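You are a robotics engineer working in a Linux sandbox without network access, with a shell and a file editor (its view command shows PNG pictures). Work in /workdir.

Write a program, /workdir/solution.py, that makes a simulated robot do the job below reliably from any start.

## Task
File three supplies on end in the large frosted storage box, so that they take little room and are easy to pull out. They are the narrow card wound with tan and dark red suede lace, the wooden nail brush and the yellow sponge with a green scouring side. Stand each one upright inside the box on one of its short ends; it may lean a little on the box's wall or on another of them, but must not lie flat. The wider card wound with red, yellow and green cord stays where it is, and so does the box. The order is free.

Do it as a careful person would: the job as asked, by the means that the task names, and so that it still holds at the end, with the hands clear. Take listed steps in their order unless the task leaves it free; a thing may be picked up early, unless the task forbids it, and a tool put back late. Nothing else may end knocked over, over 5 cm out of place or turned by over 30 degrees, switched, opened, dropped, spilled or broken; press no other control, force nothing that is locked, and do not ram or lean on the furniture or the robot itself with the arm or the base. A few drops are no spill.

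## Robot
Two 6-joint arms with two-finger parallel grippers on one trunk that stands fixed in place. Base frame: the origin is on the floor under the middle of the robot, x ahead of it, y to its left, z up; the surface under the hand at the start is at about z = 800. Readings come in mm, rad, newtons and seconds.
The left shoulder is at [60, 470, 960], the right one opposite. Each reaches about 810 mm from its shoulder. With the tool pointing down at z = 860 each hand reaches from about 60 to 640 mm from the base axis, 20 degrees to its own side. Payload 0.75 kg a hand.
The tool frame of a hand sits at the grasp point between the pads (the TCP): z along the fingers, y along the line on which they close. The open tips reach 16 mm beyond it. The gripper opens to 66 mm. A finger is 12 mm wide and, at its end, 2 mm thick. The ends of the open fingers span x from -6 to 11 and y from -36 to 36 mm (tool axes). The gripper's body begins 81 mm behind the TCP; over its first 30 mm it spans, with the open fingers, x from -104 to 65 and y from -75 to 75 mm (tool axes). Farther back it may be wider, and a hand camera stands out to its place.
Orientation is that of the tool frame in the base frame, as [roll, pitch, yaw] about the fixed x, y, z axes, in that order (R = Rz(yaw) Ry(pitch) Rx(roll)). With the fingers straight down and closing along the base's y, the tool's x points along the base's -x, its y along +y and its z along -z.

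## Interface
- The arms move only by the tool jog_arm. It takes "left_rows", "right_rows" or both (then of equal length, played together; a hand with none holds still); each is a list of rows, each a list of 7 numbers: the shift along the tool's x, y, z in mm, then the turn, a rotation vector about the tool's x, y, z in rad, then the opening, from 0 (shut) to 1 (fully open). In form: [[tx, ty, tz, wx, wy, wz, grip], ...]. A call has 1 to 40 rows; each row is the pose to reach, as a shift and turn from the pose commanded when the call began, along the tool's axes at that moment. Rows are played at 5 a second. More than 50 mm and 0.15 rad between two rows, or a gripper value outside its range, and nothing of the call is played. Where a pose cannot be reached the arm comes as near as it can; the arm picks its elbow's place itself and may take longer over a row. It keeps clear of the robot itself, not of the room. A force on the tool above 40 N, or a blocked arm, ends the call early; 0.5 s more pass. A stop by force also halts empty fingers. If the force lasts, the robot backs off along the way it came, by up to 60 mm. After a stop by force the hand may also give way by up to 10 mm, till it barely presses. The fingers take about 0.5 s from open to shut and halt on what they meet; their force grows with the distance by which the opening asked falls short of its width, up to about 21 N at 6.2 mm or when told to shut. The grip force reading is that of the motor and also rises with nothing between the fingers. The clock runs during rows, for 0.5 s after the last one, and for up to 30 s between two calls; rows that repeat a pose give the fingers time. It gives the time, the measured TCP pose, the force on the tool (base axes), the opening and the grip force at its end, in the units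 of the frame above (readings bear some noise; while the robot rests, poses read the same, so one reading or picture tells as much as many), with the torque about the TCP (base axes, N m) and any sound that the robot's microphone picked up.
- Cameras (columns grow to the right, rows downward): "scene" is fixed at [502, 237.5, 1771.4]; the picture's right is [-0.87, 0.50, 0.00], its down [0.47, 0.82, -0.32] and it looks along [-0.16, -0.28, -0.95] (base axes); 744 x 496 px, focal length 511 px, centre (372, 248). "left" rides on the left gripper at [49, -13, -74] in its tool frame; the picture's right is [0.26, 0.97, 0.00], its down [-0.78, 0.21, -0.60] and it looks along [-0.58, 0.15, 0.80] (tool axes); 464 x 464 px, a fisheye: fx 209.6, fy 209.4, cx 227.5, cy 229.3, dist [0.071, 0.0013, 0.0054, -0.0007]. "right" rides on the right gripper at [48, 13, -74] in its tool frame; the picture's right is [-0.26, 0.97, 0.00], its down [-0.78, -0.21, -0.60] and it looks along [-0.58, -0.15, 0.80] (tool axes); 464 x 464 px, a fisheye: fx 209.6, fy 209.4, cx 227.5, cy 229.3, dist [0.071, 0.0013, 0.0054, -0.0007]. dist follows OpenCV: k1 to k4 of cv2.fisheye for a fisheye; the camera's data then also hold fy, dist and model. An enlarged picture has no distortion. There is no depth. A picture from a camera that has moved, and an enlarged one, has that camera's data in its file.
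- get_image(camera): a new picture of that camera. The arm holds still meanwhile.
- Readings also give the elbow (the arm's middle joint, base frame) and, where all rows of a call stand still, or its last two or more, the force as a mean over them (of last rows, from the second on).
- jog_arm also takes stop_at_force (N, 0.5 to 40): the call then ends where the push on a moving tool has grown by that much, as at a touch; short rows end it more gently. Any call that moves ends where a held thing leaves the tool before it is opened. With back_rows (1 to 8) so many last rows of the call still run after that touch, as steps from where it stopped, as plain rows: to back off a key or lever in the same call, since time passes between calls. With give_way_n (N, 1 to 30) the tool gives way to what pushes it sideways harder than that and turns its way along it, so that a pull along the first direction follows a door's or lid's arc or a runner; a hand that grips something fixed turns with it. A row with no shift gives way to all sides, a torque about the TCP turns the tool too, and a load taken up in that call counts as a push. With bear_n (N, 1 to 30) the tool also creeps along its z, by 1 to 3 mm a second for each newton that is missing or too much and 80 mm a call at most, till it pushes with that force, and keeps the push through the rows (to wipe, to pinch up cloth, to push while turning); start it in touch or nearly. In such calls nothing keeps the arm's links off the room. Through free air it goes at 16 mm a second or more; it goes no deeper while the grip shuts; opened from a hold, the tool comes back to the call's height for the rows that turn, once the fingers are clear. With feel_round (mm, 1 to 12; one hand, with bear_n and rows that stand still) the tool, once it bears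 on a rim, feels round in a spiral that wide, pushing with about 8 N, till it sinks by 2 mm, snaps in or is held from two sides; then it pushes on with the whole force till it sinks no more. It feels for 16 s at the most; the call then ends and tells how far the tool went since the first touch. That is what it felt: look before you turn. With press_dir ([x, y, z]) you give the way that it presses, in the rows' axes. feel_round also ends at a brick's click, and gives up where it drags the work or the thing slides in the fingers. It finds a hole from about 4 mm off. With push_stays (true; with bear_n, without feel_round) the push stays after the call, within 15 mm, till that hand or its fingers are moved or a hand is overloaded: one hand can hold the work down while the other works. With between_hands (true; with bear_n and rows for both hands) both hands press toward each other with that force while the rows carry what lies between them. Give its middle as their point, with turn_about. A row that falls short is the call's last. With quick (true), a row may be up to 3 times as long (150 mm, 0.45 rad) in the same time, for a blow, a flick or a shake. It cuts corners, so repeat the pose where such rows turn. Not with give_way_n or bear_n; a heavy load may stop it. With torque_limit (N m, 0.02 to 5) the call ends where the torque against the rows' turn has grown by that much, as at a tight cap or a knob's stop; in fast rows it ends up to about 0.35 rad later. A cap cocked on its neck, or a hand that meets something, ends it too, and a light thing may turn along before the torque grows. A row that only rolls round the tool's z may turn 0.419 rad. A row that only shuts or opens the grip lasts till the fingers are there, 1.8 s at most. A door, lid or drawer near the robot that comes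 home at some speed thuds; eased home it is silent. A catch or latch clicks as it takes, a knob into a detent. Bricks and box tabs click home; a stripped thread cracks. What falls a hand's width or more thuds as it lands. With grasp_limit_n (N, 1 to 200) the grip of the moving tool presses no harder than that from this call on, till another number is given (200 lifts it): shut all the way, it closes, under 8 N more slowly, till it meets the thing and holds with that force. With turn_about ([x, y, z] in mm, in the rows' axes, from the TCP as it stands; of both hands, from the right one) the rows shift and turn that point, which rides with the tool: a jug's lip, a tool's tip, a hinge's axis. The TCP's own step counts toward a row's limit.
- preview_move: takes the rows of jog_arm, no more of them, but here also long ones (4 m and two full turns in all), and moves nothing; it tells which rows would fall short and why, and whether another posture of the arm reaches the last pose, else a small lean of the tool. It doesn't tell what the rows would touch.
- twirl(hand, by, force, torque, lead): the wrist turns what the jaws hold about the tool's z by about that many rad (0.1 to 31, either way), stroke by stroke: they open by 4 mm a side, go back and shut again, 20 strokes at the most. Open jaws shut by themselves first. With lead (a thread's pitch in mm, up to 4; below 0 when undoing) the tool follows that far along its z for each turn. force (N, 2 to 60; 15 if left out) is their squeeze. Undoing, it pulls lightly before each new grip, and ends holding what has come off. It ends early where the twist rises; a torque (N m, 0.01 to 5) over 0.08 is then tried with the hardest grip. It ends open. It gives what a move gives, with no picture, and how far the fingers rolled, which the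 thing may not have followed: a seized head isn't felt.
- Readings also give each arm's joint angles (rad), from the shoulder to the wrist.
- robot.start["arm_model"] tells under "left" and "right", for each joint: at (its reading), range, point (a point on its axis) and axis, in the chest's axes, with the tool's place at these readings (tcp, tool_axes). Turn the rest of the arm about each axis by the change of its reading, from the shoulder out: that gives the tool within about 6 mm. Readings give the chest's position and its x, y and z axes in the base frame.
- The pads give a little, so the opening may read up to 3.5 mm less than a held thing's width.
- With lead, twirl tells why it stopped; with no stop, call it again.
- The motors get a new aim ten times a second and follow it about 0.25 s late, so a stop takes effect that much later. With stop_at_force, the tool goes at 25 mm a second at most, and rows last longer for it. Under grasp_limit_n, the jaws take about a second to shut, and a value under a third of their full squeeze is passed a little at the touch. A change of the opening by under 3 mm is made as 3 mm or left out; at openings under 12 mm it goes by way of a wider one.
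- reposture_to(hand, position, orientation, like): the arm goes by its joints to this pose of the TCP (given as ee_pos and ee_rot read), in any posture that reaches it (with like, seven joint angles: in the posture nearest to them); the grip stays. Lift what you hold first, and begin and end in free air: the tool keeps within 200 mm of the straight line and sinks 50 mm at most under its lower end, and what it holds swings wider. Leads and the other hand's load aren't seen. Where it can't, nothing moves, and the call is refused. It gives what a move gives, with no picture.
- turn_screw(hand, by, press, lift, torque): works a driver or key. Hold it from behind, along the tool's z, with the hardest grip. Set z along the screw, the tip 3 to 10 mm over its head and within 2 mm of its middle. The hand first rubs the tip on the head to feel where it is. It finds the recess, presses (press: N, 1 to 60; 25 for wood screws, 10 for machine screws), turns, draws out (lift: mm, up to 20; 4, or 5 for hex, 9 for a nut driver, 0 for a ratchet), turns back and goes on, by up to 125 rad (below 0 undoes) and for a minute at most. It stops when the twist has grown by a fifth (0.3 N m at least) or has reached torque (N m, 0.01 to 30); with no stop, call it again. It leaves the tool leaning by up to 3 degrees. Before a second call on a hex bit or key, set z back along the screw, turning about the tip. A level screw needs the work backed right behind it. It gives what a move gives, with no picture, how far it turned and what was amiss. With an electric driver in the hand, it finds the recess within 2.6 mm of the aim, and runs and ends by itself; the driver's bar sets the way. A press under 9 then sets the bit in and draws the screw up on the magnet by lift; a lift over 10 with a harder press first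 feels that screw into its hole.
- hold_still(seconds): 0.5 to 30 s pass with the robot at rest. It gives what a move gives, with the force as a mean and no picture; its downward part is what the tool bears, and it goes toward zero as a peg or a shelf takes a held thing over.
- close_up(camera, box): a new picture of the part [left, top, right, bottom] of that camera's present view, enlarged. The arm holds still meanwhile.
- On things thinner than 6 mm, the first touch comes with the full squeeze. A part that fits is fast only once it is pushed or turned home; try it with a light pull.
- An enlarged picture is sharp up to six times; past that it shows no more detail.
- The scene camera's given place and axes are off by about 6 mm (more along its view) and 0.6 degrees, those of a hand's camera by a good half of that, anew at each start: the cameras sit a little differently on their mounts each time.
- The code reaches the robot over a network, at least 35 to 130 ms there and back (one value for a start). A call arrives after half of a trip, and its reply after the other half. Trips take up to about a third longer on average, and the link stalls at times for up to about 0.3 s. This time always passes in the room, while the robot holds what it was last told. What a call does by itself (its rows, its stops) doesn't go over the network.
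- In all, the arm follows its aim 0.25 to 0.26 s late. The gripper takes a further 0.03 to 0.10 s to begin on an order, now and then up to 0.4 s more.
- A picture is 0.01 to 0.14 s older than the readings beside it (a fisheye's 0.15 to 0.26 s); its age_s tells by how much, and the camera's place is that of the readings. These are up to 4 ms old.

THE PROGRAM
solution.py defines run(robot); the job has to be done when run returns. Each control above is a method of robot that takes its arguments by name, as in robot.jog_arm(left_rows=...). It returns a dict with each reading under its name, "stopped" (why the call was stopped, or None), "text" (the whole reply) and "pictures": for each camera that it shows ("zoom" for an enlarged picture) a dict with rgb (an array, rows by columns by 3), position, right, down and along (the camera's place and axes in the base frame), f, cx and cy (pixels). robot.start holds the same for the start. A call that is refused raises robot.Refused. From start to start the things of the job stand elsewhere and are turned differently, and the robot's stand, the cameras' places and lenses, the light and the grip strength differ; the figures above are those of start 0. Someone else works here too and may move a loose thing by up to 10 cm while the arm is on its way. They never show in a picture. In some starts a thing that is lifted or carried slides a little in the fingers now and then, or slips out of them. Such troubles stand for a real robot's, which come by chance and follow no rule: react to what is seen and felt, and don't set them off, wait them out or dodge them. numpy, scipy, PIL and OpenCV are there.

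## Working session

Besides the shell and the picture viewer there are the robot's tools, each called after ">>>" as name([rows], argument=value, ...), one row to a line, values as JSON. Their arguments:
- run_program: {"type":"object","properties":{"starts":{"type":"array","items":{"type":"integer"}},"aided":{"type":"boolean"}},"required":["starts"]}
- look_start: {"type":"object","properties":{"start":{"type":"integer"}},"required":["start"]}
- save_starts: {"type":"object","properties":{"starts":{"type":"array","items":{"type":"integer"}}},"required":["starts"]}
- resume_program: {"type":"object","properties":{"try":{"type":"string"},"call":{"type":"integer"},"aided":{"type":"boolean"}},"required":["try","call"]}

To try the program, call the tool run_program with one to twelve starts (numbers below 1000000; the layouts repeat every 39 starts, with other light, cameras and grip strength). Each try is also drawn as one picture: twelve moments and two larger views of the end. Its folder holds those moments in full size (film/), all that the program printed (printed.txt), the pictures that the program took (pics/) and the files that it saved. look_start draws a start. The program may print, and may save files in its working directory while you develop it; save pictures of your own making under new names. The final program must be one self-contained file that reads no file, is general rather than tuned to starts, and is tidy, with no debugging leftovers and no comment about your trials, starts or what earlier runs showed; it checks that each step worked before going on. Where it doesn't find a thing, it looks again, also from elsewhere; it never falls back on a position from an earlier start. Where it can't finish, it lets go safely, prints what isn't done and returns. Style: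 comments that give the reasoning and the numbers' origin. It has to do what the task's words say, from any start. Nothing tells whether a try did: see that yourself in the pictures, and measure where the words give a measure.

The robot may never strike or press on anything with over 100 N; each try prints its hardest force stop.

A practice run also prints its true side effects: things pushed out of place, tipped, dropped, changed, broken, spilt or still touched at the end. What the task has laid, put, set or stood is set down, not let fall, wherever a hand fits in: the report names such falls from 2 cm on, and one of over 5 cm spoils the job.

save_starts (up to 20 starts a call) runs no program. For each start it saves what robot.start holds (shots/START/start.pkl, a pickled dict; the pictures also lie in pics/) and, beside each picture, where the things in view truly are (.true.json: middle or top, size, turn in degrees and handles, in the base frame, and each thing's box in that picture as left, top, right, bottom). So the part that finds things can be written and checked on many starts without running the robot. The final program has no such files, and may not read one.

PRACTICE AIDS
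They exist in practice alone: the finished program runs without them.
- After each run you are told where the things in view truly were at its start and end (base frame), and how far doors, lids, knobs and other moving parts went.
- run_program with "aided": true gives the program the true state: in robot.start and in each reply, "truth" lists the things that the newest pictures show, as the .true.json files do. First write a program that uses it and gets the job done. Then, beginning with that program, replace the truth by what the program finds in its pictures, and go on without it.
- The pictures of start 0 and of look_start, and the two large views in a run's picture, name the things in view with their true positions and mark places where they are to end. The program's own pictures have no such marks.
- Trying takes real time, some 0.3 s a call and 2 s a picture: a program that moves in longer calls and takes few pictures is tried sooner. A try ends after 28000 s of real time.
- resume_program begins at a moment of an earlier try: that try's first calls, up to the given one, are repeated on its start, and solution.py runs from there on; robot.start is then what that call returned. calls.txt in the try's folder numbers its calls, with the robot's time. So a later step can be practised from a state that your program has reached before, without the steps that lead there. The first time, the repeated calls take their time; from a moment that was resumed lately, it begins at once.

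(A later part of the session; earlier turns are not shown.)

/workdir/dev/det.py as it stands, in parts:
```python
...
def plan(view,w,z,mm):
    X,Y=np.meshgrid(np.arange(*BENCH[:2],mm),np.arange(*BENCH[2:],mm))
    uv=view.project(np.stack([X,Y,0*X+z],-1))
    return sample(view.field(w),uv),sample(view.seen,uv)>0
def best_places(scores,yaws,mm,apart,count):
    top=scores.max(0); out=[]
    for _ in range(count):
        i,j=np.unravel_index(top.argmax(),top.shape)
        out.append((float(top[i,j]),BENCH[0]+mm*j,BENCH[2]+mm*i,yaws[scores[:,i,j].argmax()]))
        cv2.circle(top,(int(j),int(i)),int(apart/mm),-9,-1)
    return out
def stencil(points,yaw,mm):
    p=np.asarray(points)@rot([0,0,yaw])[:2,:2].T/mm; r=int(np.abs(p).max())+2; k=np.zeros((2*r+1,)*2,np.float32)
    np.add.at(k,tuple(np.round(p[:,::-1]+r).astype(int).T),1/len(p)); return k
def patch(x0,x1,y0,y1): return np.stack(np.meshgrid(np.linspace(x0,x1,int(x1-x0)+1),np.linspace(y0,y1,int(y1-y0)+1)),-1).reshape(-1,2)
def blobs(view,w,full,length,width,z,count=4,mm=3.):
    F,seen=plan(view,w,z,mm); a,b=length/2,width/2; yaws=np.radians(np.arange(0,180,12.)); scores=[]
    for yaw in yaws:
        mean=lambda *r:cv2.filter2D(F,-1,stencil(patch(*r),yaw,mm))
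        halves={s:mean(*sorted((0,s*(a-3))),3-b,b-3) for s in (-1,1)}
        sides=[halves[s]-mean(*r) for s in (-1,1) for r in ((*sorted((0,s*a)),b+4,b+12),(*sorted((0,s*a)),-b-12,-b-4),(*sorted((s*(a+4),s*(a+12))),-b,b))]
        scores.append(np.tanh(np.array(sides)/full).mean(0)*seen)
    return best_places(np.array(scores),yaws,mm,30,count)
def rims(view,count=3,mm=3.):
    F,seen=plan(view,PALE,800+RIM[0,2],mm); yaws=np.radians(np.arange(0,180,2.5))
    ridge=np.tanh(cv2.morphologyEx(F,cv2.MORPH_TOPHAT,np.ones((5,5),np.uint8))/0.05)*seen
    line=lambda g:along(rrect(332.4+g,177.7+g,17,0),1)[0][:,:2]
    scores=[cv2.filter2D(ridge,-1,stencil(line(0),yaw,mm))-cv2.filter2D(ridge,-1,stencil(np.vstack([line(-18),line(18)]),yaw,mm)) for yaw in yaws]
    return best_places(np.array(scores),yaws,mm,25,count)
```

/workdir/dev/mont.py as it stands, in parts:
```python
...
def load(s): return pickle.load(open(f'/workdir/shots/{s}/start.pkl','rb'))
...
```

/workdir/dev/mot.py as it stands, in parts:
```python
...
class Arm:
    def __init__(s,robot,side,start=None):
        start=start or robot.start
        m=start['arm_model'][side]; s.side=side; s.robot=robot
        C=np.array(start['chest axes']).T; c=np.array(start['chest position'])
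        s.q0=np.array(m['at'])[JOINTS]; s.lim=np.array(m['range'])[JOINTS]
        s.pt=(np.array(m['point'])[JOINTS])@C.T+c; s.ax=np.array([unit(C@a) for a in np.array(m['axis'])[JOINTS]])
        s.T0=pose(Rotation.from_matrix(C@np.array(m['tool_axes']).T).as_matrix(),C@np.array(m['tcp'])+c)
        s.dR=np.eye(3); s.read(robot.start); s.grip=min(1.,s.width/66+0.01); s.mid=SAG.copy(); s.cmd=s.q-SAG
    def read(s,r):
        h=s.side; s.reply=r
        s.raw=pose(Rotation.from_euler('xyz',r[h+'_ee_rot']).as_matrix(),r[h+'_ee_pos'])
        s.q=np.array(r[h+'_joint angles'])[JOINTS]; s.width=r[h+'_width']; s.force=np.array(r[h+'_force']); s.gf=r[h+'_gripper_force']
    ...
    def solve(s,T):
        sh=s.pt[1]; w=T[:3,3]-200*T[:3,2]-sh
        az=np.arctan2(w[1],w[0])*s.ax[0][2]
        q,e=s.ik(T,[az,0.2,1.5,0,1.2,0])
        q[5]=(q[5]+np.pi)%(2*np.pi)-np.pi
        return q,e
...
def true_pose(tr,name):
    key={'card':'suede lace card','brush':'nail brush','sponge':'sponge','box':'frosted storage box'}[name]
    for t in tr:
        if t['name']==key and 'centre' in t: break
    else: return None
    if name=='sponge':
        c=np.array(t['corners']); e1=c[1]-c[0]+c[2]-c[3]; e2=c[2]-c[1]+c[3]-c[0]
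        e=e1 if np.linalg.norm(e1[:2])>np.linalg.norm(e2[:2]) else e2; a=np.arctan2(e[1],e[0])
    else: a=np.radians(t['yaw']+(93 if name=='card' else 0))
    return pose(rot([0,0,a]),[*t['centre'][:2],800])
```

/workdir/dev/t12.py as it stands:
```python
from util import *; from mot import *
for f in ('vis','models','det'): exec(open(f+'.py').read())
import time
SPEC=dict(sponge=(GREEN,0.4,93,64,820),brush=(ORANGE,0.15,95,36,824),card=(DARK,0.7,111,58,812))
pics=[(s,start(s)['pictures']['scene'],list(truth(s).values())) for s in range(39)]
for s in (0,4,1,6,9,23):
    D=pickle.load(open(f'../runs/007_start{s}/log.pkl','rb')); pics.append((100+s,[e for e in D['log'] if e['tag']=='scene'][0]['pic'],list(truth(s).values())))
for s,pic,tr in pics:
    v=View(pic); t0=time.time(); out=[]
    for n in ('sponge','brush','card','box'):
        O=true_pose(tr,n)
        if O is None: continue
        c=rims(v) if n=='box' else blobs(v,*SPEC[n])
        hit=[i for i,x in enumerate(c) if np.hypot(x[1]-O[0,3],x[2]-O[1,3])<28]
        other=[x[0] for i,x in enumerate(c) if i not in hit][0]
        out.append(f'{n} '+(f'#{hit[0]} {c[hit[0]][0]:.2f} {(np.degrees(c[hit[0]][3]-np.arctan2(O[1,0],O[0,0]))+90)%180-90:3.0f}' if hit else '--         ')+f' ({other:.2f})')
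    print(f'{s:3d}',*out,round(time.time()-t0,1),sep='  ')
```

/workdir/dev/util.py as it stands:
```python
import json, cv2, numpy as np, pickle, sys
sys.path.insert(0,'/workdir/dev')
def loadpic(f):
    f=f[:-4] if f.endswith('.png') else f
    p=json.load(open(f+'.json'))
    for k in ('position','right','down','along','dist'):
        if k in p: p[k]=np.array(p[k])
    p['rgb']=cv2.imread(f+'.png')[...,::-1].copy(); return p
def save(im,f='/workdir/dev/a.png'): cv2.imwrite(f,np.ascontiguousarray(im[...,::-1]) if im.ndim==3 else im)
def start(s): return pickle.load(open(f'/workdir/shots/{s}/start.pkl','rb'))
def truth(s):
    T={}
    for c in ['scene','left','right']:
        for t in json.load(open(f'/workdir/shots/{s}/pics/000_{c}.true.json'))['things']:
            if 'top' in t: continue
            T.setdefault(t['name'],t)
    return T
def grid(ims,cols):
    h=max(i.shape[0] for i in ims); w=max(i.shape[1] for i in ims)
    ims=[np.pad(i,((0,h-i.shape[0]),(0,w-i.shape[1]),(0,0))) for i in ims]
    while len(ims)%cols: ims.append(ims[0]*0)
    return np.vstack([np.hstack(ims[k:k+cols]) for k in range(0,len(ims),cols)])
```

```bash
cd /workdir/dev; python3 - <<'E'
s=open('det.py').read()
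a=s.index('def blobs'); b=s.index('def rims')
s=s[:a]+'''def around(l,w,contrast,spread):
    a,b=l/2,w/2; out=[]
    for s in (-1,1):
        half=(*sorted((0,s*(a-5))),5-b,b-5); x=sorted((0,s*a))
        out+=[(half,band,contrast,spread) for band in ((*x,b+5,b+13),(*x,-b-13,-b-5),(*sorted((s*(a+5),s*(a+13))),3-b,b-3))]
    return out
RED,TAN,GAP,TAG,TIP=(-50,-36,-22,22),(-28,-14,-22,22),(-6,6,-22,22),(14,30,-11,11),(39,48,-18,20)
LOOKS=dict(sponge=(820,180,around(93,64,(-0.6,-0.6,0.8),(0.7,0.5,0.35))),
  brush=(826,180,around(95,36,(0.13,0.15,0.04),(0.3,0.06,0.05))),
  card=(814,360,[(TAN,RED,(0.7,0.05,0.25),(0.35,0.2,0.15)),(TAN,GAP,(0.6,0.1,0),(0.3,0.2,0.15)),(TAG,TAN,(0.2,-0.4,-0.04),(0.3,0.15,0.15)),(TAG,TIP,(0.6,-0.07,0),(0.3,0.2,0.15))]
    +[((10,45,*y),(10,45,*out),(-0.6,-0.25,-0.04),(0.35,0.2,0.15)) for y,out in (((18,25),(33,41)),((-25,-18),(-41,-33)))]))
def spot(view,name,count=4,mm=3.):
    z,turn,tests=LOOKS[name]; F,seen=plan(view,np.array([LIGHT,ORANGE,GREEN]).T,z,mm); yaws=np.radians(np.arange(0,turn,10.)); scores=[]
    for yaw in yaws:
        mean={r:cv2.filter2D(F,-1,stencil(patch(*r),yaw,mm)) for r in {r for t in tests for r in t[:2]}}
        scores.append(np.mean([np.exp(-0.5*(((mean[a]-mean[b]-np.float32(d))/np.float32(s))**2).sum(-1)) for a,b,d,s in tests],0)*seen)
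    return best_places(np.array(scores),yaws,mm,30,count)
'''+s[b:]
open('det.py','w').write(s)
s=open('t12.py').read().replace("blobs(v,*SPEC[n])","spot(v,n)").replace("('sponge','brush','card','box')","('sponge','brush','card')").replace("+90)%180-90","+(h:=180 if n=='card' else 90))%(2*h)-h")
open('t12.py','w').write(s)
E
python3 t12.py
```

```text
  0  sponge #0 0.88  -4 (0.39)  brush #0 0.88   0 (0.76)  card #0 0.94   4 (0.77)  7.4
  1  sponge #0 0.88   5 (0.40)  brush #0 0.91  -3 (0.72)  card #0 0.96  -5 (0.75)  9.3
  2  sponge #0 0.80   1 (0.38)  brush #0 0.69  -4 (0.66)  card #0 0.92   5 (0.76)  8.6
  3  sponge #0 0.96   1 (0.43)  brush #0 0.91   4 (0.75)  card #0 0.84  12 (0.70)  8.2
  4  sponge #0 0.71   6 (0.38)  brush #1 0.74   2 (0.75)  card #0 0.91   8 (0.74)  9.3
  5  sponge #0 0.97  -0 (0.45)  brush #1 0.69  -2 (0.73)  card #0 0.93   7 (0.70)  7.3
  6  sponge #0 0.97  -2 (0.46)  brush #0 0.91   2 (0.68)  card #0 0.84  -1 (0.69)  9.1
  7  sponge #0 0.84   3 (0.38)  brush #1 0.67   0 (0.70)  card #0 0.97   2 (0.80)  10.0
  8  sponge #0 0.97   4 (0.49)  brush #0 0.87 -12 (0.76)  card #0 0.90   7 (0.56)  9.8
  9  sponge #0 0.86   4 (0.46)  brush #0 0.87   1 (0.73)  card #0 0.92   8 (0.70)  10.1
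 10  sponge #0 0.85   5 (0.43)  brush #0 0.81   3 (0.67)  card #0 0.96  -4 (0.73)  9.6
 11  sponge #0 0.93   1 (0.42)  brush #0 0.92   8 (0.65)  card #0 0.95  -2 (0.71)  8.6
 12  sponge #0 0.76  -2 (0.38)  brush #0 0.81   8 (0.76)  card #0 0.96  -6 (0.77)  8.3
 13  sponge #0 0.94   3 (0.40)  brush #0 0.80 -10 (0.65)  card #0 0.95   5 (0.76)  8.0
 14  sponge #0 0.98  -5 (0.46)  brush #0 0.86 -15 (0.75)  card #0 0.93   2 (0.72)  7.1
 15  sponge #0 0.99  -4 (0.50)  brush #0 0.86   4 (0.65)  card #0 0.95 -11 (0.73)  7.6
 16  sponge #0 0.95  -2 (0.41)  brush #0 0.80   3 (0.63)  card #0 0.95   4 (0.76)  8.3
 17  sponge #0 0.92   1 (0.51)  brush #1 0.74  -4 (0.76)  card #0 0.88  -6 (0.72)  7.1
 18  sponge #0 0.90  -2 (0.46)  brush #0 0.78  -4 (0.69)  card #0 0.95  -2 (0.72)  6.6
 19  sponge #0 0.96   4 (0.49)  brush #0 0.93  -5 (0.67)  card #0 0.96   1 (0.70)  6.4
 20  sponge #0 0.88   4 (0.45)  brush #0 0.69  -6 (0.66)  card #0 0.95 -15 (0.62)  6.5
 21  sponge #0 0.87  -5 (0.43)  brush #2 0.65  -6 (0.67)  card #0 0.70  10 (0.62)  6.4
 22  sponge #0 0.99   6 (0.48)  brush #0 0.91  12 (0.65)  card #0 0.95 -13 (0.78)  6.5
 23  sponge #0 0.94   4 (0.41)  brush #0 0.74  -9 (0.62)  card #0 0.95   0 (0.72)  6.4
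 24  sponge #0 0.84  -1 (0.39)  brush #0 0.73  15 (0.69)  card #0 0.93   9 (0.73)  6.4
 25  sponge #0 0.82  -1 (0.40)  brush #0 0.77   8 (0.74)  card #0 0.60   9 (0.57)  6.4
 26  sponge #0 1.00  -1 (0.48)  brush #0 0.95   6 (0.71)  card #0 0.96   4 (0.75)  6.7
 27  sponge #0 0.77  -1 (0.40)  brush #0 0.89   0 (0.61)  card #0 0.96   8 (0.79)  6.3
 28  sponge #0 0.82   2 (0.41)  brush #0 0.93   7 (0.71)  card #0 0.94   1 (0.78)  6.6
 29  sponge #0 0.95   1 (0.45)  brush #0 0.85   3 (0.75)  card #0 0.92 -17 (0.77)  6.7
 30  sponge #0 0.95  -2 (0.43)  brush #0 0.89  -3 (0.69)  card #0 0.94   1 (0.61)  6.6
 31  sponge #0 0.96  -5 (0.46)  brush #0 0.70 -22 (0.69)  card #0 0.97   3 (0.81)  6.7
 32  sponge #0 0.87   0 (0.49)  brush #1 0.74  -4 (0.77)  card #0 0.94   2 (0.76)  6.7
 33  sponge #0 0.93   4 (0.44)  brush #0 0.94  -2 (0.64)  card #0 0.88  -9 (0.56)  6.4
 34  sponge #0 0.93  -4 (0.44)  brush #0 0.87  -7 (0.58)  card #0 0.95   3 (0.79)  6.6
 35  sponge #0 0.91   0 (0.51)  brush #0 0.83 -10 (0.70)  card #0 0.81  -5 (0.72)  6.5
 36  sponge #0 0.86   1 (0.51)  brush #0 0.75   7 (0.72)  card #0 0.96  -8 (0.80)  6.4
 37  sponge #0 0.91  -4 (0.38)  brush #0 0.85  -3 (0.67)  card #0 0.94  11 (0.73)  7.0
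 38  sponge #1 0.47  82 (0.60)  brush #0 0.68 -20 (0.60)  card #0 0.93   3 (0.76)  6.4
100  sponge #0 0.99  -4 (0.47)  brush #0 0.94   0 (0.64)  card #0 0.95  -6 (0.73)  6.2
104  sponge #0 0.71   6 (0.38)  brush #0 0.76   2 (0.76)  card #0 0.92   8 (0.74)  6.5
101  sponge #0 0.88   5 (0.42)  brush #0 0.90  -3 (0.60)  card #0 0.95  -5 (0.73)  7.0
106  sponge #0 0.97  -2 (0.44)  brush #0 0.91   2 (0.68)  card #0 0.98  -1 (0.74)  6.9
109  sponge #0 0.85   4 (0.46)  brush #0 0.88  -9 (0.71)  card #0 0.92   8 (0.69)  6.5
123  sponge #0 0.96   4 (0.39)  brush #0 0.71  -9 (0.67)  card #0 0.95   0 (0.71)  6.5
```

```bash
cd /workdir/dev; cat > p1.py <<'E'
"""Files three supplies on end in the frosted storage box.

The supplies lie flat, mostly where only the left arm reaches, and the box
stands where only the right arm reaches well.  So the left hand takes each one
from above and holds it out, the right hand takes it by its top end (which is
the quarter turn that is needed) and lowers it to the box's floor.  The sponge
stands free; the card and the brush are too narrow for that and lean on the
box's end wall.

The hands truly lie some millimetres and degrees off their readings.  Every
grasp and every placing is therefore aimed by fitting the known outline of the
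thing to a picture from the hand's own camera.

Lengths are in mm.  A pose is a 4 x 4 matrix, in the base frame unless said.
"""
import cv2
import numpy as np
from scipy.spatial.transform import Rotation

X, Y, UP = np.eye(3)
DOWN = -UP
BENCH_Z = 800                    # height of the bench, from the task
BENCH = (150, 720, -520, 640)    # x and y range that the hands can reach


class Trouble(Exception):
    """A step did not pass its check."""


# ---------------------------------------------------------------- geometry

def unit(v):
    return np.asarray(v, float) / np.linalg.norm(v)


def rot(vector):
    return cv2.Rodrigues(np.asarray(vector, float))[0]


def rotvec(R):
    return Rotation.from_matrix(R[:3, :3]).as_rotvec()


def pose(R, p):
    T = np.eye(4)
    T[:3, :3], T[:3, 3] = R, p
    return T


def shift(x=0, y=0, z=0):
    return pose(np.eye(3), (x, y, z))


def turn(vector, about=(0, 0, 0)):
    R = rot(vector)
    return pose(R, about - R @ about)


def turned(axis, degrees):
    return turn(axis * np.radians(degrees))


def inv(T):
    return pose(T[:3, :3].T, -T[:3, :3].T @ T[:3, 3])


def apply(T, points):
    return np.asarray(points, float) @ T[:3, :3].T + T[:3, 3]


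def frame(p, z, x):
    """The pose at p with this z axis, and its x axis as near to x as can be."""
    z = unit(z)
    x = unit(x - z * np.dot(x, z))
    return pose(np.column_stack([x, np.cross(z, x), z]), p)


def apart(A, B):
    """Distance (mm) and angle (degrees) between two poses."""
    return (np.linalg.norm(A[:3, 3] - B[:3, 3]),
            np.degrees(np.linalg.norm(rotvec(inv(A) @ B))))


def rounded(length, width, radius, z):
    """Corner points of a level rectangle with round corners."""
    signs = ((1, 1), (-1, 1), (-1, -1), (1, -1))
    return np.array([[sx * (length / 2 - radius) + radius * np.cos(a),
                      sy * (width / 2 - radius) + radius * np.sin(a), z]
                     for k, (sx, sy) in enumerate(signs)
                     for a in np.linspace(k, k + 1, 5) * np.pi / 2])


def along(loop, step):
    """Evenly spaced points on a closed line, and its direction at each."""
    loop = np.vstack([loop, loop[:1]])
    way = np.r_[0, np.cumsum(np.linalg.norm(np.diff(loop, axis=0), axis=1))]
    count = max(3, int(way[-1] / step))
    t = (np.arange(count) + 0.5) * way[-1] / count

    def at(t):
        return np.column_stack([np.interp(t, way, column) for column in loop.T])

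    return at(t), at(t + 0.2) - at(t - 0.2)


# ---------------------------------------------------------------- pictures

# Weights on log(R, G, B).  In logs a difference between two spots does not
# depend on exposure or colour cast, and the last three hardly on shade.
LIGHT = np.array([1, 1, 1]) / 3
DARK = -LIGHT
ORANGE = np.array([1, 0, -1])    # the brush's wood against the bench's
PALE = -ORANGE                   # the box's milky plastic
GREEN = np.array([-1, 2, -1])    # both layers of the sponge


def sample(image, uv):
    uv = np.asarray(uv, np.float32)
    how = cv2.INTER_NEAREST if image.dtype == np.uint8 else cv2.INTER_LINEAR
    values = cv2.remap(image, uv.reshape(-1, uv.shape[-2], 2), None, how)
    return values.reshape(uv.shape[:-1] + image.shape[2:])


class View:
    """A picture, its camera's pose, and a mask of the pixels that count."""

    def __init__(self, picture, camera=None):
        self.picture = picture
        if camera is None:
            camera = frame(picture["position"], picture["along"], np.array(picture["right"]))
        self.camera, self.eye = camera, camera[:3, 3]
        # The blur takes the grain out; the 6 keeps noise in the blacks small.
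        self.log = np.log(cv2.GaussianBlur(picture["rgb"].astype(np.float32), (0, 0), 0.7) + 6)
        self.seen = np.ones(self.log.shape[:2], np.uint8)
        self.fisheye = picture.get("model") == "fisheye"
        if self.fisheye:    # its picture is black beyond a circle of 240 px
            v, u = np.indices(self.seen.shape)
            self.seen[np.hypot(u - picture["cx"], v - picture["cy"]) > 240] = 0

    def field(self, weights):
        return self.log @ np.float32(weights)

    def project(self, points):
        pic = self.picture
        x, y, z = np.moveaxis(apply(inv(self.camera), points), -1, 0)
        if self.fisheye:
            r = np.hypot(x, y) + 1e-9
            angle = np.arctan2(r, z)
            scale = angle * np.polyval([*pic["dist"][::-1], 1], angle ** 2) / r
        else:
            scale = 1 / np.maximum(z, 1e-3)
        return np.stack([pic["cx"] + pic["f"] * scale * x,
                         pic["cy"] + pic.get("fy", pic["f"]) * scale * y], -1)

    def flat(self, points, toward):
        """Points as a plain camera aimed at `toward` would see them."""
        aimed = frame(self.eye, toward - self.eye, self.camera[:3, 0] + 0.01 * self.camera[:3, 1])
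        d = apply(inv(aimed), points)
        return np.float32(1000 * d[:, :2] / np.maximum(d[:, 2:], 1))

    def contour(self, corners):
        """Those corners of a convex solid that lie on its outline, in order."""
        hull = cv2.convexHull(self.flat(corners, corners.mean(0)), returnPoints=False)
        return corners[hull[:, 0]]

    def silhouette(self, solids, T, step=2.5):
        """For each convex solid, its share of their common outline."""
        solids = [apply(T, corners) for corners in solids]
        shares = []
        for corners in solids:
            points, ways = along(self.contour(corners), step)
            for other in solids:
                if other is not corners:
                    hull = cv2.convexHull(self.flat(other, other.mean(0)))[:, 0]
                    edge = np.roll(hull, -1, 0) - hull
                    to = self.flat(points, other.mean(0))[:, None] - hull
                    outside = (edge[:, 0] * to[..., 1] <= edge[:, 1] * to[..., 0]).any(1)
                    points, ways = points[outside], ways[outside]
            shares.append((points, ways))
        return shares

    def loop(self, corners, T, step=2.5):
        """Points of a flat closed line, going round the same way as outlines."""
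        corners = apply(T, corners)
        points, ways = along(corners, step)
        middle = corners.mean(0)
        normal = np.cross(corners - middle, np.roll(corners, -1, 0) - middle).sum(0)
        return points, ways * np.sign(normal @ (middle - self.eye))

    def hide(self, solids, T, margin=3):
        mask = np.zeros_like(self.seen)
        for corners in solids:
            outline = self.project(along(self.contour(apply(T, corners)), 1)[0])
            cv2.fillPoly(mask, [np.int32(np.clip(outline, -1e4, 1e4).round())], 1)
        self.seen[cv2.dilate(mask, np.ones((2 * margin + 1,) * 2, np.uint8)) > 0] = 0


class Edge:
    """A stretch of outline.  The field is higher inside it by `contrast` or
    more; with `ridge` (mm), it is higher on a line of that width instead."""

    def __init__(self, line, field, contrast, weight=1.0, ridge=0):
        self.points, self.ways = line
        self.field, self.contrast, self.weight, self.ridge = field, contrast, weight, ridge

    def search(self, view, reach):
        """How well the picture shows this edge up to `reach` px to either side."""
        uv = view.project(self.points)
        seen = sample(view.seen, uv) > 0 if len(uv) else np.zeros(0, bool)
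        if not seen.any():
            return None
        points, uv = self.points[seen], uv[seen]
        tangent = view.project(points + self.ways[seen]) - uv
        tangent /= np.linalg.norm(tangent, axis=1, keepdims=True) + 1e-9
        normal = tangent[:, ::-1] * [1, -1]
        line = uv[:, None] + np.arange(-reach, reach + 1)[:, None] * normal[:, None]
        field = view.field(self.field)
        pixels_per_mm = view.picture["f"] / np.linalg.norm(points - view.eye, axis=1)

        def beside(offset):
            at = line + np.reshape(offset, (-1, 1, 1)) * normal[:, None]
            return sum(sample(field, at + k * tangent[:, None]) for k in (-1.5, 0, 1.5)) / 3

        if self.ridge:
            d = np.maximum(2, 1 + 0.8 * self.ridge * pixels_per_mm)
            crest = (2 * beside(0) + beside(d / 3) + beside(-d / 3)) / 4
            a, b = crest - beside(d), crest - beside(-d)
            answer = np.minimum((a + b) / 2, 2 * np.minimum(a, b))
        else:
            # The step must still be there 3 mm off: the bench's grain is finer.
            d = np.maximum(3, 3 * pixels_per_mm)
            near = (beside(-1) + beside(-2) - beside(1) - beside(2)) / 2
            answer = near * np.clip(2 * (beside(-d) - beside(d)) / self.contrast, 0, 1)
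        answer = np.maximum(answer, 0) * sample(view.seen, line) / self.contrast
        return points, uv, normal, answer, np.full(len(uv), self.weight)


def fit(view, edges, guess, move, tilt, slide=0, spin=0, pivot=None):
    """The pose near `guess` at which edges(view, pose) lie on the picture's.

    `move` (mm) and `tilt` (degrees, about `pivot`) tell how far off the guess
    is likely to be, as one number or one for each base axis.  With `slide` (px)
    and `spin` (degrees) the outline is first searched for as a whole.  Also
    gives the share of the visible outline that the picture bears out.
    """
    scale = np.r_[np.ones(3) * move, np.radians(np.ones(3) * tilt)]
    pivot = guess[:3, 3] if pivot is None else pivot

    def placed(x):
        return shift(*(x * scale)[:3]) @ turn((x * scale)[3:], pivot) @ guess

    x = np.zeros(6)
    for spread in [None] * (slide > 0) + [4, 2.7, 2, 1.4, 1]:    # px, coarse to fine
        reach = int(2.5 * spread + 2) if spread else int(1.5 * slide + 2 * spin)
        found = [hit for edge in edges(view, placed(x)) if (hit := edge.search(view, reach))]
        if sum(len(hit[0]) for hit in found) < 12:
            return guess, 0.0
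        points, uv, normal, answer, weight = map(np.concatenate, zip(*found))
        points = apply(inv(placed(x)), points)

        def offsets(x):
            return ((view.project(apply(placed(x), points)) - uv) * normal).sum(1)

        if spread:
            before, middle, after = answer[:, :-2], answer[:, 1:-1], answer[:, 2:]
            peak = (middle > before) & (middle >= after) & (middle > 0.15)
            bend = np.minimum(before + after - 2 * middle, -1e-6)
            where = np.arange(1 - reach, reach) + 0.5 * (before - after) / bend * peak
            strength = np.tanh(middle) * peak
        else:
            wanted = best_slide(uv, normal, answer, weight, slide, spin)
            trust = 4 * weight / len(weight)
        for _ in range(4):
            now = offsets(x)
            if spread:
                pull = strength ** 2 * np.exp(-0.5 * ((where - now[:, None]) / spread) ** 2)
                total = pull.sum(1)
                wanted = (pull * where).sum(1) / (total + 1e-9)
                # Neighbours err alike, so an outline counts as 60 points at most.
                trust = weight * total / (total + 0.15) / spread ** 2 * min(1, 60 / len(weight))
            J = np.column_stack([(offsets(x + 0.01 * d) - now) / 0.01 for d in np.eye(6)])
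            x = x + np.linalg.solve(J.T @ (trust[:, None] * J) + np.eye(6),
                                    J.T @ (trust * (wanted - now)) - x)
    support = (strength * (np.abs(where - offsets(x)[:, None]) < 1.6)).max(1)
    return placed(x), float(support @ weight / weight.sum())


def best_slide(uv, normal, answer, weight, slide, spin):
    """Tries shifts, turns and sizes of a whole outline; gives the best one's offsets."""
    reach = answer.shape[1] // 2
    soft = cv2.GaussianBlur(cv2.dilate(np.float32(np.tanh(answer)), np.ones((1, 5))), (9, 1), 2)
    arm = uv - uv.mean(0)
    radius = np.linalg.norm(arm, axis=1).max()

    def steps(most):    # in steps of 2.5 px at the outline's far end
        count = int(most * radius / 2.5)
        return np.arange(-count, count + 1) * most / max(count, 1)

    shifts = np.arange(-slide, slide + 1, 2.0)
    effect = np.column_stack([normal, normal[:, 1] * arm[:, 0] - normal[:, 0] * arm[:, 1],
                              (normal * arm).sum(1)])
    best = (-1, None)
    for angle in steps(np.radians(spin)):
        tries = np.stack(np.meshgrid(shifts, shifts, angle, steps(0.04)), -1).reshape(-1, 4)
        offsets = tries @ effect.T
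        score = soft[np.arange(len(uv)), np.clip(np.int32(offsets + reach + 0.5), 0, 2 * reach)] @ weight
        score *= 1 - 0.1 * (tries[:, :2] ** 2).sum(1) / slide ** 2    # near beats far in a tie
        if score.max() > best[0]:
            best = (score.max(), offsets[score.argmax()])
    return best[1]


E
cat > p2.py <<'E'
# ---------------------------------------------------------------- the things
# All shapes were measured on enlarged pictures.  A supply's x axis runs toward
# the end that will be on top, its z axis out of the face that lay uppermost.

def rectangle(x0, x1, y0, y1):
    return np.stack(np.meshgrid(np.arange(x0, x1 + 0.5), np.arange(y0, y1 + 0.5)), -1).reshape(-1, 2)


def surrounded(length, width, contrast, tolerance):
    """Tests of a plain block against the bench 5 to 13 mm outside it."""
    a, b = length / 2, width / 2
    return [((*sorted((0, s * (a - 5))), 5 - b, b - 5), band, contrast, tolerance)
            for s in (-1, 1)
            for band in ((*sorted((0, s * a)), b + 5, b + 13), (*sorted((0, s * a)), -b - 13, -b - 5),
                         (*sorted((s * (a + 5), s * (a + 13))), 3 - b, b - 3))]


class Rest:
    """One way for a supply to lie: its pose on the bench, how high it then is,
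    and the height of the TCP and the thing's width for a grasp from above."""

    def __init__(self, lift, roll, height, grasp, width, pitch=0):
        self.pose = shift(z=lift) @ turned(Y, pitch) @ turned(X, roll)
        self.height, self.grasp, self.width = height, grasp, width


# What each supply tells about itself:
#   solids    convex parts, for masks and outlines
#   tests     for spotting it: two rectangles (x0, x1, y0, y1), their usual
#             difference in LIGHT, ORANGE and GREEN, and the tolerance of that
#   rests     the ways it can lie, the usual one first
#   ends      x of its foot and of its top end
#   waist     x at which it is picked up, which leaves the top end free
#   pinch     where the right hand's TCP takes it, `across` that axis, and the
#             range of openings that shows it is held
#   squeeze   grip force, N
#   slot      its foot's distance from the box's end wall and from the box's
#             middle line, and its lean (degrees) at the moment of letting go

class Card:
    name = "suede lace card"
    plate = np.array([[x, y, z] for z in (-1, 1) for x, y in (
        (56.3, 25.5), (53.5, 28.9), (10, 28.8), (-47, 29.5), (-50.8, 26), (-56.4, -25),
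        (-54, -28.3), (1.5, -27.3), (39, -25.8), (44.5, -23.5), (47.8, -17.5))])
    lace = np.array([[x + 0.1 * y, side * y0, z * k]
                     for x, k in ((3, 0.7), (-12, 1), (-32, 1), (-45, 0.55)) for side in (-1, 1)
                     for y0, z in ((29.5, -4), (29.5, 6), (18, 13), (18, -10)) for y in [side * y0]])
    label = np.array([[37, 14.5, 1], [11, 14.5, 1], [8, -15.5, 1], [32, -15.5, 1]])
    solids = [plate, lace]
    # Its stripes in a row (dark red, tan, dark, label, dark) and the dark tab on
    # the bench.  The wider cord card has other stripes and lies on the white mat.
    tan, tag = (-28, -14, -22, 22), (14, 30, -11, 11)
    tests = [(tan, (-50, -36, -22, 22), (0.7, 0.05, 0.25), (0.35, 0.2, 0.15)),
             (tan, (-6, 6, -22, 22), (0.6, 0.1, 0), (0.3, 0.2, 0.15)),
             (tag, tan, (0.2, -0.4, -0.04), (0.3, 0.15, 0.15)),
             (tag, (39, 48, -18, 20), (0.6, -0.07, 0), (0.3, 0.2, 0.15)),
             ((10, 45, 18, 25), (10, 45, 33, 41), (-0.6, -0.25, -0.04), (0.35, 0.2, 0.15)),
             ((10, 45, -25, -18), (10, 45, -41, -33), (-0.6, -0.25, -0.04), (0.35, 0.2, 0.15))]
    symmetric = False
    # It rests on the lace, with the tab a little down.  It is picked up by the
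    # lace and handed on by the tab's faces, so the card itself is never bowed.
    rests = [Rest(10, 0, 24, 20, 60, pitch=3.5), Rest(13, 180, 24, 21, 60, pitch=-3.5)]
    ends, waist, squeeze = (-56, 52), -18, 12
    pinch, across, pinched = (48, 0, 0), UP, (0, 5)
    slot = (21, -40, 6.5)

    @classmethod
    def edges(cls, view, T):
        plate, lace = view.silhouette(cls.solids, T)
        found = [Edge(plate, DARK, 0.4), Edge(lace, DARK, 0.4, weight=0.25)]    # lace is ragged
        if unit(apply(inv(T), view.eye) - cls.label.mean(0))[2] > 0.2:
            found.append(Edge(view.loop(cls.label, T), LIGHT, 0.4, weight=0.3))
        return found


class Sponge:
    name = "sponge"
    solids = [np.vstack([rounded(93 - 2 * i, 64 - 2 * i, 8 - i, z)
                         for z, i in ((-16, 2), (-14, 0), (14, 0), (16, 2))])]
    tests = surrounded(93, 64, (-0.4, -0.3, 0.8), (1.5, 1.5, 0.35))
    symmetric = True
    rests = [Rest(16, 0, 32, 21, 64), Rest(32, 90, 64, 48, 32)]
    ends, waist, squeeze = (-46.5, 46.5), -12, 4    # 4 N dent it by some 6 mm
    pinch, across, pinched = (36, 0, 0), UP, (15, 35)
    slot = (72, -40, 0)

    @classmethod
    def edges(cls, view, T):
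        return [Edge(view.silhouette(cls.solids, T)[0], GREEN, 0.15)]


class Brush:
    name = "nail brush"
    wood = np.vstack([rounded(95 - 2 * i, 36 - 2 * i, 12 - i, z)
                      for z, i in ((-1, 1), (0, 0), (13.5, 0), (17, 3.5))])
    bristles = np.vstack([rounded(84, 27, 6, z) for z in (-17, -1)])
    solids = [wood, bristles]
    tests = surrounded(95, 36, (0.13, 0.15, 0.04), (0.3, 0.06, 0.05))
    symmetric = True
    rests = [Rest(17, 0, 34, 30, 36), Rest(17, 180, 34, 20, 36), Rest(18, 90, 36, 22, 34)]
    ends, waist, squeeze = (-47.5, 47.5), -15, 15
    pinch, across, pinched = (40, 0, 5), Y, (28, 39)
    slot = (31, 35, 7)

    @classmethod
    def edges(cls, view, T):
        return [Edge(view.silhouette([cls.wood], T)[0], ORANGE, 0.07)]


class Box:
    """Its x axis runs along it to the robot's left; its origin is on the bench."""
    name = "storage box"
    rim = rounded(332.4, 177.7, 17.3, 103.5)    # the middle of the rolled lip
    sole = rounded(318, 162.6, 11, 1.6)         # where the walls meet the floor
    end_wall, floor, height = -157.5, 3, 105    # inside, at the floor

    @classmethod
    def edges(cls, view, T):
        # It is see-through; the plastic is thickest, so palest, along these two lines.
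        return [Edge(view.loop(cls.rim, T, 5), PALE, 0.05, ridge=5),
                Edge(view.loop(cls.sole, T, 5), PALE, 0.04, weight=0.7, ridge=2.5)]

    @staticmethod
    def outside(box, points):
        """How far points are outside the rim, seen from above (below 0: inside)."""
        return (np.abs(apply(inv(box), points)[..., :2]) - (169, 92)).max(-1)


def fingertips(width):
    """The last 30 mm of the two fingers, in the tool frame."""
    return [np.array([[x, side * (width / 2 + y), z]
                      for xs, ys, z in (((-1.7, 8), (-0.3, 1), 16), ((-9.6, 14.6), (1.3, 11.8), -14))
                      for x in xs for y in ys]) for side in (-1, 1)]


def fingers(width):
    shanks = [np.vstack([tip[4:], [[x, side * (width / 2 + y), z]
                                   for x in (-22, 27) for y in (2, 23) for z in (-48, -62)]])
              for side, tip in zip((-1, 1), fingertips(width))]
    return fingertips(width) + shanks


# ---------------------------------------------------------------- searching the bench

CELL = 3.5    # mm per cell of the plan; about one and a half pixels of the scene camera


def plan(view, weights, height):
    """A field as seen from straight above at that height, and where it is known."""
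    x, y = np.meshgrid(np.arange(*BENCH[:2], CELL), np.arange(*BENCH[2:], CELL))
    uv = view.project(np.stack([x, y, np.full_like(x, BENCH_Z + height)], -1))
    return sample(view.field(weights), uv), sample(view.seen, uv)


def mean_under(image, points, yaw):
    """For each cell, the mean under these points when turned by yaw about it."""
    cells = np.int32((points @ rot(UP * yaw)[:2, :2].T / CELL).round())
    half = np.abs(cells).max()
    stencil = np.zeros((2 * half + 1,) * 2, np.float32)
    np.add.at(stencil, (cells[:, 1] + half, cells[:, 0] + half), 1 / len(cells))
    return cv2.filter2D(image, -1, stencil)


def best_places(scores, yaws, count):
    """Poses on the bench with the highest scores, at least 45 mm apart."""
    scores = np.array(scores)
    best, places = scores.max(0), []
    for _ in range(count):
        row, column = map(int, np.unravel_index(best.argmax(), best.shape))
        places.append(pose(rot(UP * yaws[scores[:, row, column].argmax()]),
                           (BENCH[0] + CELL * column, BENCH[2] + CELL * row, BENCH_Z)))
        cv2.circle(best, (column, row), int(45 / CELL), -9, -1)
    return places


def spot_supply(view, supply, count):
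    colours, seen = plan(view, np.array([LIGHT, ORANGE, GREEN]).T, 0.7 * supply.rests[0].height)
    yaws = np.radians(np.arange(0, 180 if supply.symmetric else 360, 12))
    areas = {area for test in supply.tests for area in test[:2]}
    scores = []
    for yaw in yaws:
        mean = {area: mean_under(colours, rectangle(*area), yaw) for area in areas}
        scores.append(seen * sum(
            np.exp(-0.5 * (((mean[a] - mean[b] - np.float32(usual)) / np.float32(tolerance)) ** 2).sum(-1))
            for a, b, usual, tolerance in supply.tests))
    return best_places(scores, yaws, count)


def spot_box(view, count):
    pale, seen = plan(view, PALE, Box.height)
    lines = seen * np.tanh(cv2.morphologyEx(pale, cv2.MORPH_TOPHAT, np.ones((5, 5), np.uint8)) / 0.05)
    rim, ways = (part[:, :2] for part in along(Box.rim, 1))
    aside = 10 * ways[:, ::-1] * [1, -1] / np.linalg.norm(ways, axis=1, keepdims=True)
    flanks = np.vstack([rim + aside, rim - aside])    # a rim is a line with none 10 mm beside it
    yaws = np.radians(np.arange(0, 180, 2.5))
    return best_places([mean_under(lines, rim, yaw) - mean_under(lines, flanks, yaw) for yaw in yaws],
                       yaws, count)


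def spot_changes(view, earlier, count):
    """Where the bench looks different now: this shows a fallen thing, whichever way up."""
    weights = np.array([LIGHT / 0.4, ORANGE / 0.12, GREEN / 0.2]).T    # each by its least telling change
    now, seen = plan(view, weights, 20)
    change = now - plan(earlier, weights, 20)[0]
    change = np.linalg.norm(change - np.median(change, (0, 1)), axis=-1)
    return best_places([cv2.GaussianBlur(seen * np.tanh(change) ** 2, (0, 0), 16 / CELL)], [0.0], count)


E
cat > p3.py <<'E'
# ---------------------------------------------------------------- one arm

class Hand:
    """One arm with its gripper and camera.

    Moves are planned in the joints, because that is where the friction is: a
    joint rests up to BAND short of its aim, to either side of a steady sag.
    Aiming past the goal by that much brings the tool to about a millimetre.
    """
    JOINTS = [0, 1, 3, 4, 5, 6]    # the third of the seven readings never moves
    BAND = np.array([2.5, 16, 6, 3, 3, 3]) * 1e-3    # rad, measured by reversing each joint
    SAG = np.array([0, 22, 7, 0, 0, 0]) * 1e-3       # rad, a first guess; each move corrects it

    def __init__(self, robot, side):
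        self.robot, self.side = robot, side
        self.sign = 1 if side == "left" else -1
        start = robot.start
        model = start["arm_model"][side]
        chest = pose(np.transpose(start["chest axes"]), start["chest position"])
        self.zero, self.limits, points, axes = (
            np.array(model[key])[self.JOINTS] for key in ("at", "range", "point", "axis"))
        self.points, self.axes = apply(chest, points), [unit(chest[:3, :3] @ a) for a in axes]
        self.tool = chest @ frame(model["tcp"], model["tool_axes"][2], np.array(model["tool_axes"][0]))
        # The camera on the tool, as the task gives it; `calibrate` corrects it.
        self.mount = frame((48.5, -12.9 * self.sign, -73.9), (-0.577, 0.153 * self.sign, 0.802),
                           np.array([0.256 * self.sign, 0.967, 0]))
        self.calibrated = False
        # The turn from the tool as read to the tool as it is, once `level` has seen it.
        self.skew = None
        self.read(start)
        self.sag, self.aim, self.opening = self.SAG, self.q - self.SAG, 1.0

    def read(self, reply):
        self.reading = pose(Rotation.from_euler("xyz", reply[self.side + "_ee_rot"]).as_matrix(),
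                            reply[self.side + "_ee_pos"])
        self.q = np.array(reply[self.side + "_joint angles"])[self.JOINTS]
        self.width = reply[self.side + "_width"]
        self.grip_force = reply[self.side + "_gripper_force"]

    def skewed(self, T, sign):
        return T if self.skew is None else turn(sign * self.skew, T[:3, 3]) @ T

    @property
    def pose(self):
        return self.skewed(self.reading, 1)

    def level(self, seen, true):
        """Learns the skew from a thing that was `seen` so and is truly turned as `true`.

        The readings err by degrees in turn but only by millimetres in place,
        so the correction is a turn about the TCP.  Gives the thing's pose anew.
        """
        self.skew = rotvec(true @ inv(seen))
        return turn(self.skew, self.reading[:3, 3]) @ seen

    # -- kinematics

    def forward(self, q):
        """The tool's pose and its Jacobian, with 1 rad counted as 200 mm."""
        T, points, axes = np.eye(4), [], []
        for point, axis, angle in zip(self.points, self.axes, q - self.zero):
            points.append(apply(T, point))
            axes.append(T[:3, :3] @ axis)
            T = T @ turn(axis * angle, point)
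        T = T @ self.tool
        return T, np.hstack([np.cross(axes, T[:3, 3] - np.array(points)), 200 * np.array(axes)]).T

    def inverse(self, goal, q):
        """Joint angles near q for a pose as read, and by how much they miss it."""
        for _ in range(60):
            T, J = self.forward(q)
            miss = np.r_[goal[:3, 3] - T[:3, 3], 200 * rotvec(goal @ inv(T))]
            if np.linalg.norm(miss) < 0.05:
                break
            step = np.linalg.solve(J.T @ J + 25 * np.eye(6), J.T @ miss)
            q = q + step * min(1, 0.4 / np.abs(step).max())
        return q, np.linalg.norm(miss)

    def posture(self, goal):
        """The elbow-up joint angles for a pose, or None if it is out of reach."""
        wrist = apply(goal, (0, 0, -200)) - self.points[1]    # the wrist is 200 mm behind the TCP
        heading = np.arctan2(wrist[1], wrist[0]) * self.axes[0][2]
        q, miss = self.inverse(self.skewed(goal, -1), np.array([heading, 0.2, 1.5, 0, 1.2, 0]))
        q[5] = (q[5] + np.pi) % (2 * np.pi) - np.pi
        return q if miss < 1 and (q == self.allowed(q))[:5].all() else None

    def allowed(self, q):
        # The last joint lacks 10 degrees of a full turn; a grasp can bear half of that.
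        return np.clip(q, self.limits[:, 0] + 0.015, self.limits[:, 1] - 0.015)

    def easiest(self, goals, roll):
        """Of equally good poses, the one with the last joint nearest to `roll`."""
        postures = [(abs(q[5] - roll), k) for k, goal in enumerate(goals)
                    if (q := self.posture(goal)) is not None]
        if not postures:
            raise Trouble(f"it is out of the {self.side} arm's reach")
        return min(postures)[1]

    # -- moving

    def play(self, rows, **options):
        """Sends rows; tells whether they were stopped."""
        reply = self.robot.jog_arm(**{self.side + "_rows": [[float(v) for v in row] for row in rows]},
                                   **options)
        self.read(reply)
        if reply["stopped"]:
            self.aim = self.q - self.sag
            if "as much as was asked" not in reply["stopped"]:
                raise Trouble(reply["stopped"])
        return bool(reply["stopped"])

    def follow(self, path, **options):
        """Goes through these joint angles; tells whether a touch ended it."""
        begin = last = self.q
        lag, aims = self.q - self.aim, []
        for q in map(self.allowed, path):
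            moves = np.abs(q - last) > 0.0012    # less than that is noise in the readings
            lag = np.where(moves, self.sag - self.BAND * np.sign(q - last), lag)
            last = np.where(moves, q, last)
            aims.append(last - lag)
        aims.append(aims[-1])    # time for the arm to catch up
        for k in range(0, len(aims), 40):
            back = inv(self.forward(self.aim)[0])
            steps = [back @ self.forward(aim)[0] for aim in aims[k:k + 40]]
            if self.play([[*T[:3, 3], *rotvec(T), self.opening] for T in steps], **options):
                return True
            self.aim = aims[k:k + 40][-1]
        # A joint that came in from one side rests at that edge of its band,
        # which tells its sag; the others only bound it.
        path = [begin, *path]
        way, run = np.sign(path[-1] - path[-2]), path[-1] - path[max(0, len(path) - 4)]
        at_edge = (run * way > 0.006) & (np.abs(self.q - begin) > 0.003)
        lag = self.q - self.aim
        self.sag = np.where(at_edge, lag + self.BAND * way,
                            np.clip(self.sag, lag - self.BAND, lag + self.BAND))
        return False

    def line(self, goal, step=25, **options):
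        """Straight to a pose.  Rows are 25 mm and 0.09 rad at most, which
        leaves room under the row's limit for a joint to cross its band."""
        here, goal = self.reading, self.skewed(goal, -1)
        way, twist = goal[:3, 3] - here[:3, 3], rotvec(goal @ inv(here))
        count = int(max(np.linalg.norm(way) / step, np.linalg.norm(twist) / 0.09)) + 1
        model_error = self.forward(self.q)[0] @ inv(here)
        path = [self.q]
        for share in np.arange(1, count + 1) / count:
            q, miss = self.inverse(model_error @ shift(*way * share) @ turn(twist * share, here[:3, 3]) @ here,
                                   path[-1])
            if miss > 5:
                raise Trouble(f"it is out of the {self.side} arm's reach")
            path.append(q)
        return self.follow(path[1:], **options)

    def settle(self, goal, within=1.5):
        """Corrects until the TCP is that near (mm; or along each tool axis).
        A small step scatters by about a millimetre, so a few may be needed."""
        for _ in range(6):
            if (np.abs(inv(goal) @ self.pose)[:3, 3] < within).all():
                break
            self.line(goal)

    def swing(self, goal):
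        """To a far pose by the joints, so that none runs into its limit.  For free air."""
        q = self.posture(goal)
        if q is None:
            raise Trouble(f"it is out of the {self.side} arm's reach")
        fine = [self.forward(at)[0] for at in np.linspace(self.q, q, 31)]
        longest = np.max([apart(a, b) for a, b in zip(fine, fine[1:])], 0)
        self.follow(list(np.linspace(self.q, q, int(30 * max(longest / (25, 5.2))) + 2)[1:]))

    def rise(self, height):
        if self.reading[2, 3] < height - 5:
            self.line(shift(z=height - self.reading[2, 3]) @ self.pose)

    def grip(self, width, force=None):
        """Sets the opening (mm).  The jaws need about a second."""
        self.opening = min(1.0, width / 66)
        self.play([[0, 0, 0, 0, 0, 0, self.opening]] * 4, **({"grasp_limit_n": force} if force else {}))

    # -- seeing

    def picture(self):
        return self.robot.get_image(camera=self.side)["pictures"][self.side]

    def look(self):
        view = View(self.picture(), self.pose @ self.mount)
        view.hide(fingers(self.width), self.pose)
        return view

    def calibrate(self):
        """The camera sits some millimetres off its given place.  Its picture of the
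        open, empty fingertips against the light bench tells where it truly is."""
        if self.calibrated:
            return

        def edges(view, T):
            lines = view.silhouette(fingertips(self.width), T, 0.8)
            ends = [apply(inv(T), points)[:, 2] > -6 for points, _ in lines]
            return [Edge((points[end], ways[end]), DARK, 0.4) for (points, ways), end in zip(lines, ends)]

        tool, support = fit(View(self.picture(), self.mount), edges, np.eye(4), 3.5, 0.3, slide=16)
        if support > 0.6:
            self.mount = inv(tool) @ self.mount
        self.calibrated = support > 0.8    # else something dark was behind them: try again elsewhere


E
cat > t14.py <<'E'
from util import *
exec(open('p1.py').read()+open('p2.py').read()+open('p3.py').read())
from mot import true_pose
import time
class Rb: pass
rb=Rb(); rb.start=start(0); S=dict(card=Card,sponge=Sponge,brush=Brush,box=Box)
for s in (0,4,1,6,9,23):
    D=pickle.load(open(f'../runs/007_start{s}/log.pkl','rb')); O=D['O']; H={k:Hand(rb,k) for k in ('left','right')}; out=[]
    for e in D['log']:
        t=e['tag']; n=t.split('_')[-1] if 'box' not in t else 'box'
        if t=='scene' or 'high' in t: continue
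        T0=O[n]@(S[n].rests[0].pose if n!='box' else np.eye(4)); t0=time.time()
        if 'zoom' in t: v=View(e['pic']); T,sc=fit(v,S[n].edges,T0,[12,12,4],[.5,.5,5],slide=40,spin=4)
        else:
            h=H['right' if n=='box' else 'left']; h.picture=lambda:e['pic']; h.reading=e['T']; h.width=e['width']; h.calibrate()
            v=h.look(); T,sc=fit(v,S[n].edges,T0,6,4,slide=24,spin=7,pivot=e['T'][:3,3])
        print(f'{s:2d} {t:12s}{sc:.2f}',np.degrees(rotvec(T@inv(T0))).round(1),np.degrees(rotvec(inv(T0)@T)).round(1)[:2] if n=='card' else '',round(np.degrees(np.arctan2(T0[1,0],T0[0,0]))) if t=='zoom_card' else '',end=' | ' if t[:3] in('mid','zoo') or t in('box0','box1') else '\n')
E
time python3 t14.py
```

```text
 0 zoom_card   0.64 [0.2 0.2 0.6] [ 0.1 -0.3] 106 |  0 zoom_brush  0.91 [0.2 1.2 0.7]   |  0 zoom_sponge 1.00 [0.7 1.8 0.2]   |  0 zoom_box    0.85 [-0.1 -0.1  0.1]   |  0 mid_card    0.82 [ 2.4 -3.2 -4.5] [-3.5 -1.4]  |  0 low_card    0.79 [ 1.8 -2.5 -5. ] [-2.6 -1.1] 
 0 mid_brush   0.80 [ 5.1 -1.7 -6.1]   |  0 low_brush   0.78 [ 4.3  0.8 -5.5]  
 0 mid_sponge  1.00 [ 3.1 -2.6 -6. ]   |  0 low_sponge  1.00 [ 2.8 -2.1 -6.3]  
 0 box0        0.72 [-3.9 -1.7 -6.5]   |  0 box1        0.55 [-4.  -0.2 -6.3]   |  0 box2        0.71 [-4.1 -1.4 -5.9]  
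 4 zoom_card   0.51 [ 0.2 -0.2  0.5] [-0.2  0.2] -178 |  4 zoom_brush  0.73 [-0.3 -0.1 -0.3]   |  4 zoom_sponge 0.89 [-0.4 -0.2  0.2]   |  4 zoom_box    0.80 [-0.3 -0.5 -0.1]   |  4 mid_card    0.71 [1.7 2.5 0.5] [-1.8 -2.5]  |  4 low_card    0.68 [0.9 1.7 0.1] [-1.  -1.7] 
 4 mid_brush   0.84 [3.6 6.1 0.6]   |  4 low_brush   0.75 [ 2.7 -0.5 -1.2]  
 4 mid_sponge  1.00 [-2.4  0.1  0.5]   |  4 low_sponge  0.99 [-1.4 -0.4  0.5]  
 4 box0        0.52 [ 0.2  0.2 -3.2]   |  4 box1        0.49 [-0.6  0.2 -2.9]   |  4 box2        0.48 [-0.9  1.1 -3.1]  
 1 zoom_card   0.71 [-0.  -0.1 -0.2] [-0.  -0.1] -5 |  1 zoom_brush  0.93 [-0.2 -0.  -0.5]   |  1 zoom_sponge 0.93 [-0.3  0.2 -0.3]   |  1 zoom_box    0.82 [-0.7  0.5 -0.2]   |  1 mid_card    0.77 [-1.2 -2.1  1.6] [-1.1 -2.2]  |  1 low_card    0.76 [-0.8 -2.2  1.4] [-0.7 -2.2] 
 1 mid_brush   0.81 [ 7.4 -1.6  2.5]   |  1 low_brush   0.71 [2.5 0.9 1.2]  
 1 mid_sponge  1.00 [-0.1 -2.2  1.1]   |  1 low_sponge  1.00 [ 0.2 -2.2  1. ]  
 1 box0        0.69 [3.  0.5 1.9]   |  1 box1        0.62 [ 2.7 -0.1  1.7]   |  1 box2        0.54 [2.7 0.9 1.8]  
 6 zoom_card   0.63 [-0.  -0.3 -0.4] [ 0.1 -0.3] -19 |  6 zoom_brush  0.90 [ 0.9 -0.2  0.2]   |  6 zoom_sponge 0.91 [ 0.2 -0.4 -0.4]   |  6 zoom_box    0.98 [-0.5  0.5  0. ]   |  6 mid_card    0.80 [-2.  -0.1 -1.8] [-1.7 -0.8]  |  6 low_card    0.77 [-1.6 -0.2 -2.1] [-1.3 -0.7] 
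 6 mid_brush   0.92 [ 3.3 -0.4 -1.9]   |  6 low_brush   0.19 [2.1 5.  7.5]  
 6 mid_sponge  1.00 [-2.2 -0.5 -2.6]   |  6 low_sponge  1.00 [-1.6 -0.6 -2.4]  
 6 box0        0.76 [-1.1 -1.2 -2.4]   |  6 box1        0.62 [-1.6 -1.1 -2. ]   |  6 box2        0.69 [-1.6 -0.5 -1.9]  
 9 zoom_card   0.42 [-0.3  0.   0.4] [0.1 0.2] 122 |  9 zoom_brush  0.91 [ 0.7  1.2 -0.1]   |  9 zoom_sponge 0.81 [ 0.1 -0.2 -0.5]   |  9 zoom_box    0.88 [ 0.1  0.2 -0.7]   |  9 mid_card    0.69 [0.9 2.8 2.8] [ 1.8 -2.2]  |  9 low_card    0.66 [-0.1  2.7  3.5] [ 2.1 -1.3] 
 9 mid_brush   0.86 [-9.  -0.3  4.4]   |  9 low_brush   0.83 [-7.2  0.4  4.5]  
 9 mid_sponge  0.96 [-0.6  3.2  2.1]   |  9 low_sponge  0.82 [-2.4  3.1  2.8]  
 9 box0        0.62 [ 0.8 -1.8  2.3]   |  9 box1        0.56 [-0.1 -1.6  2.7]   |  9 box2        0.49 [ 0.5 -1.3  2.5]  
23 zoom_card   0.48 [-0.3  0.1  0.4] [0.1 0.3] 100 | 23 zoom_brush  0.42 [-0.1  0.4 -0.4]   | 23 zoom_sponge 0.88 [-0.4  0.5 -0.1]   | 23 zoom_box    0.99 [ 0.4  0.4 -0.4]   | 23 mid_card    0.79 [1.2 0.3 2.9] [-0.1 -1.2]  | 23 low_card    0.74 [0.6 1.2 2.7] [ 0.9 -0.8] 
23 mid_brush   0.69 [-4.9  1.   2.4]   | 23 low_brush   0.61 [0.8 2.6 2.7]  
23 mid_sponge  1.00 [-1.5 -1.1  2.5]   | 23 low_sponge  0.98 [-0.5 -0.4  2.7]  
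23 box0        0.80 [-0.5 -3.8  0.8]   | 23 box1        0.85 [-1.8 -3.7  1.1]   | 23 box2        0.78 [-1.7 -2.9  1.1]  
real	0m22.912s
user	0m40.802s
sys	0m2.915s
```

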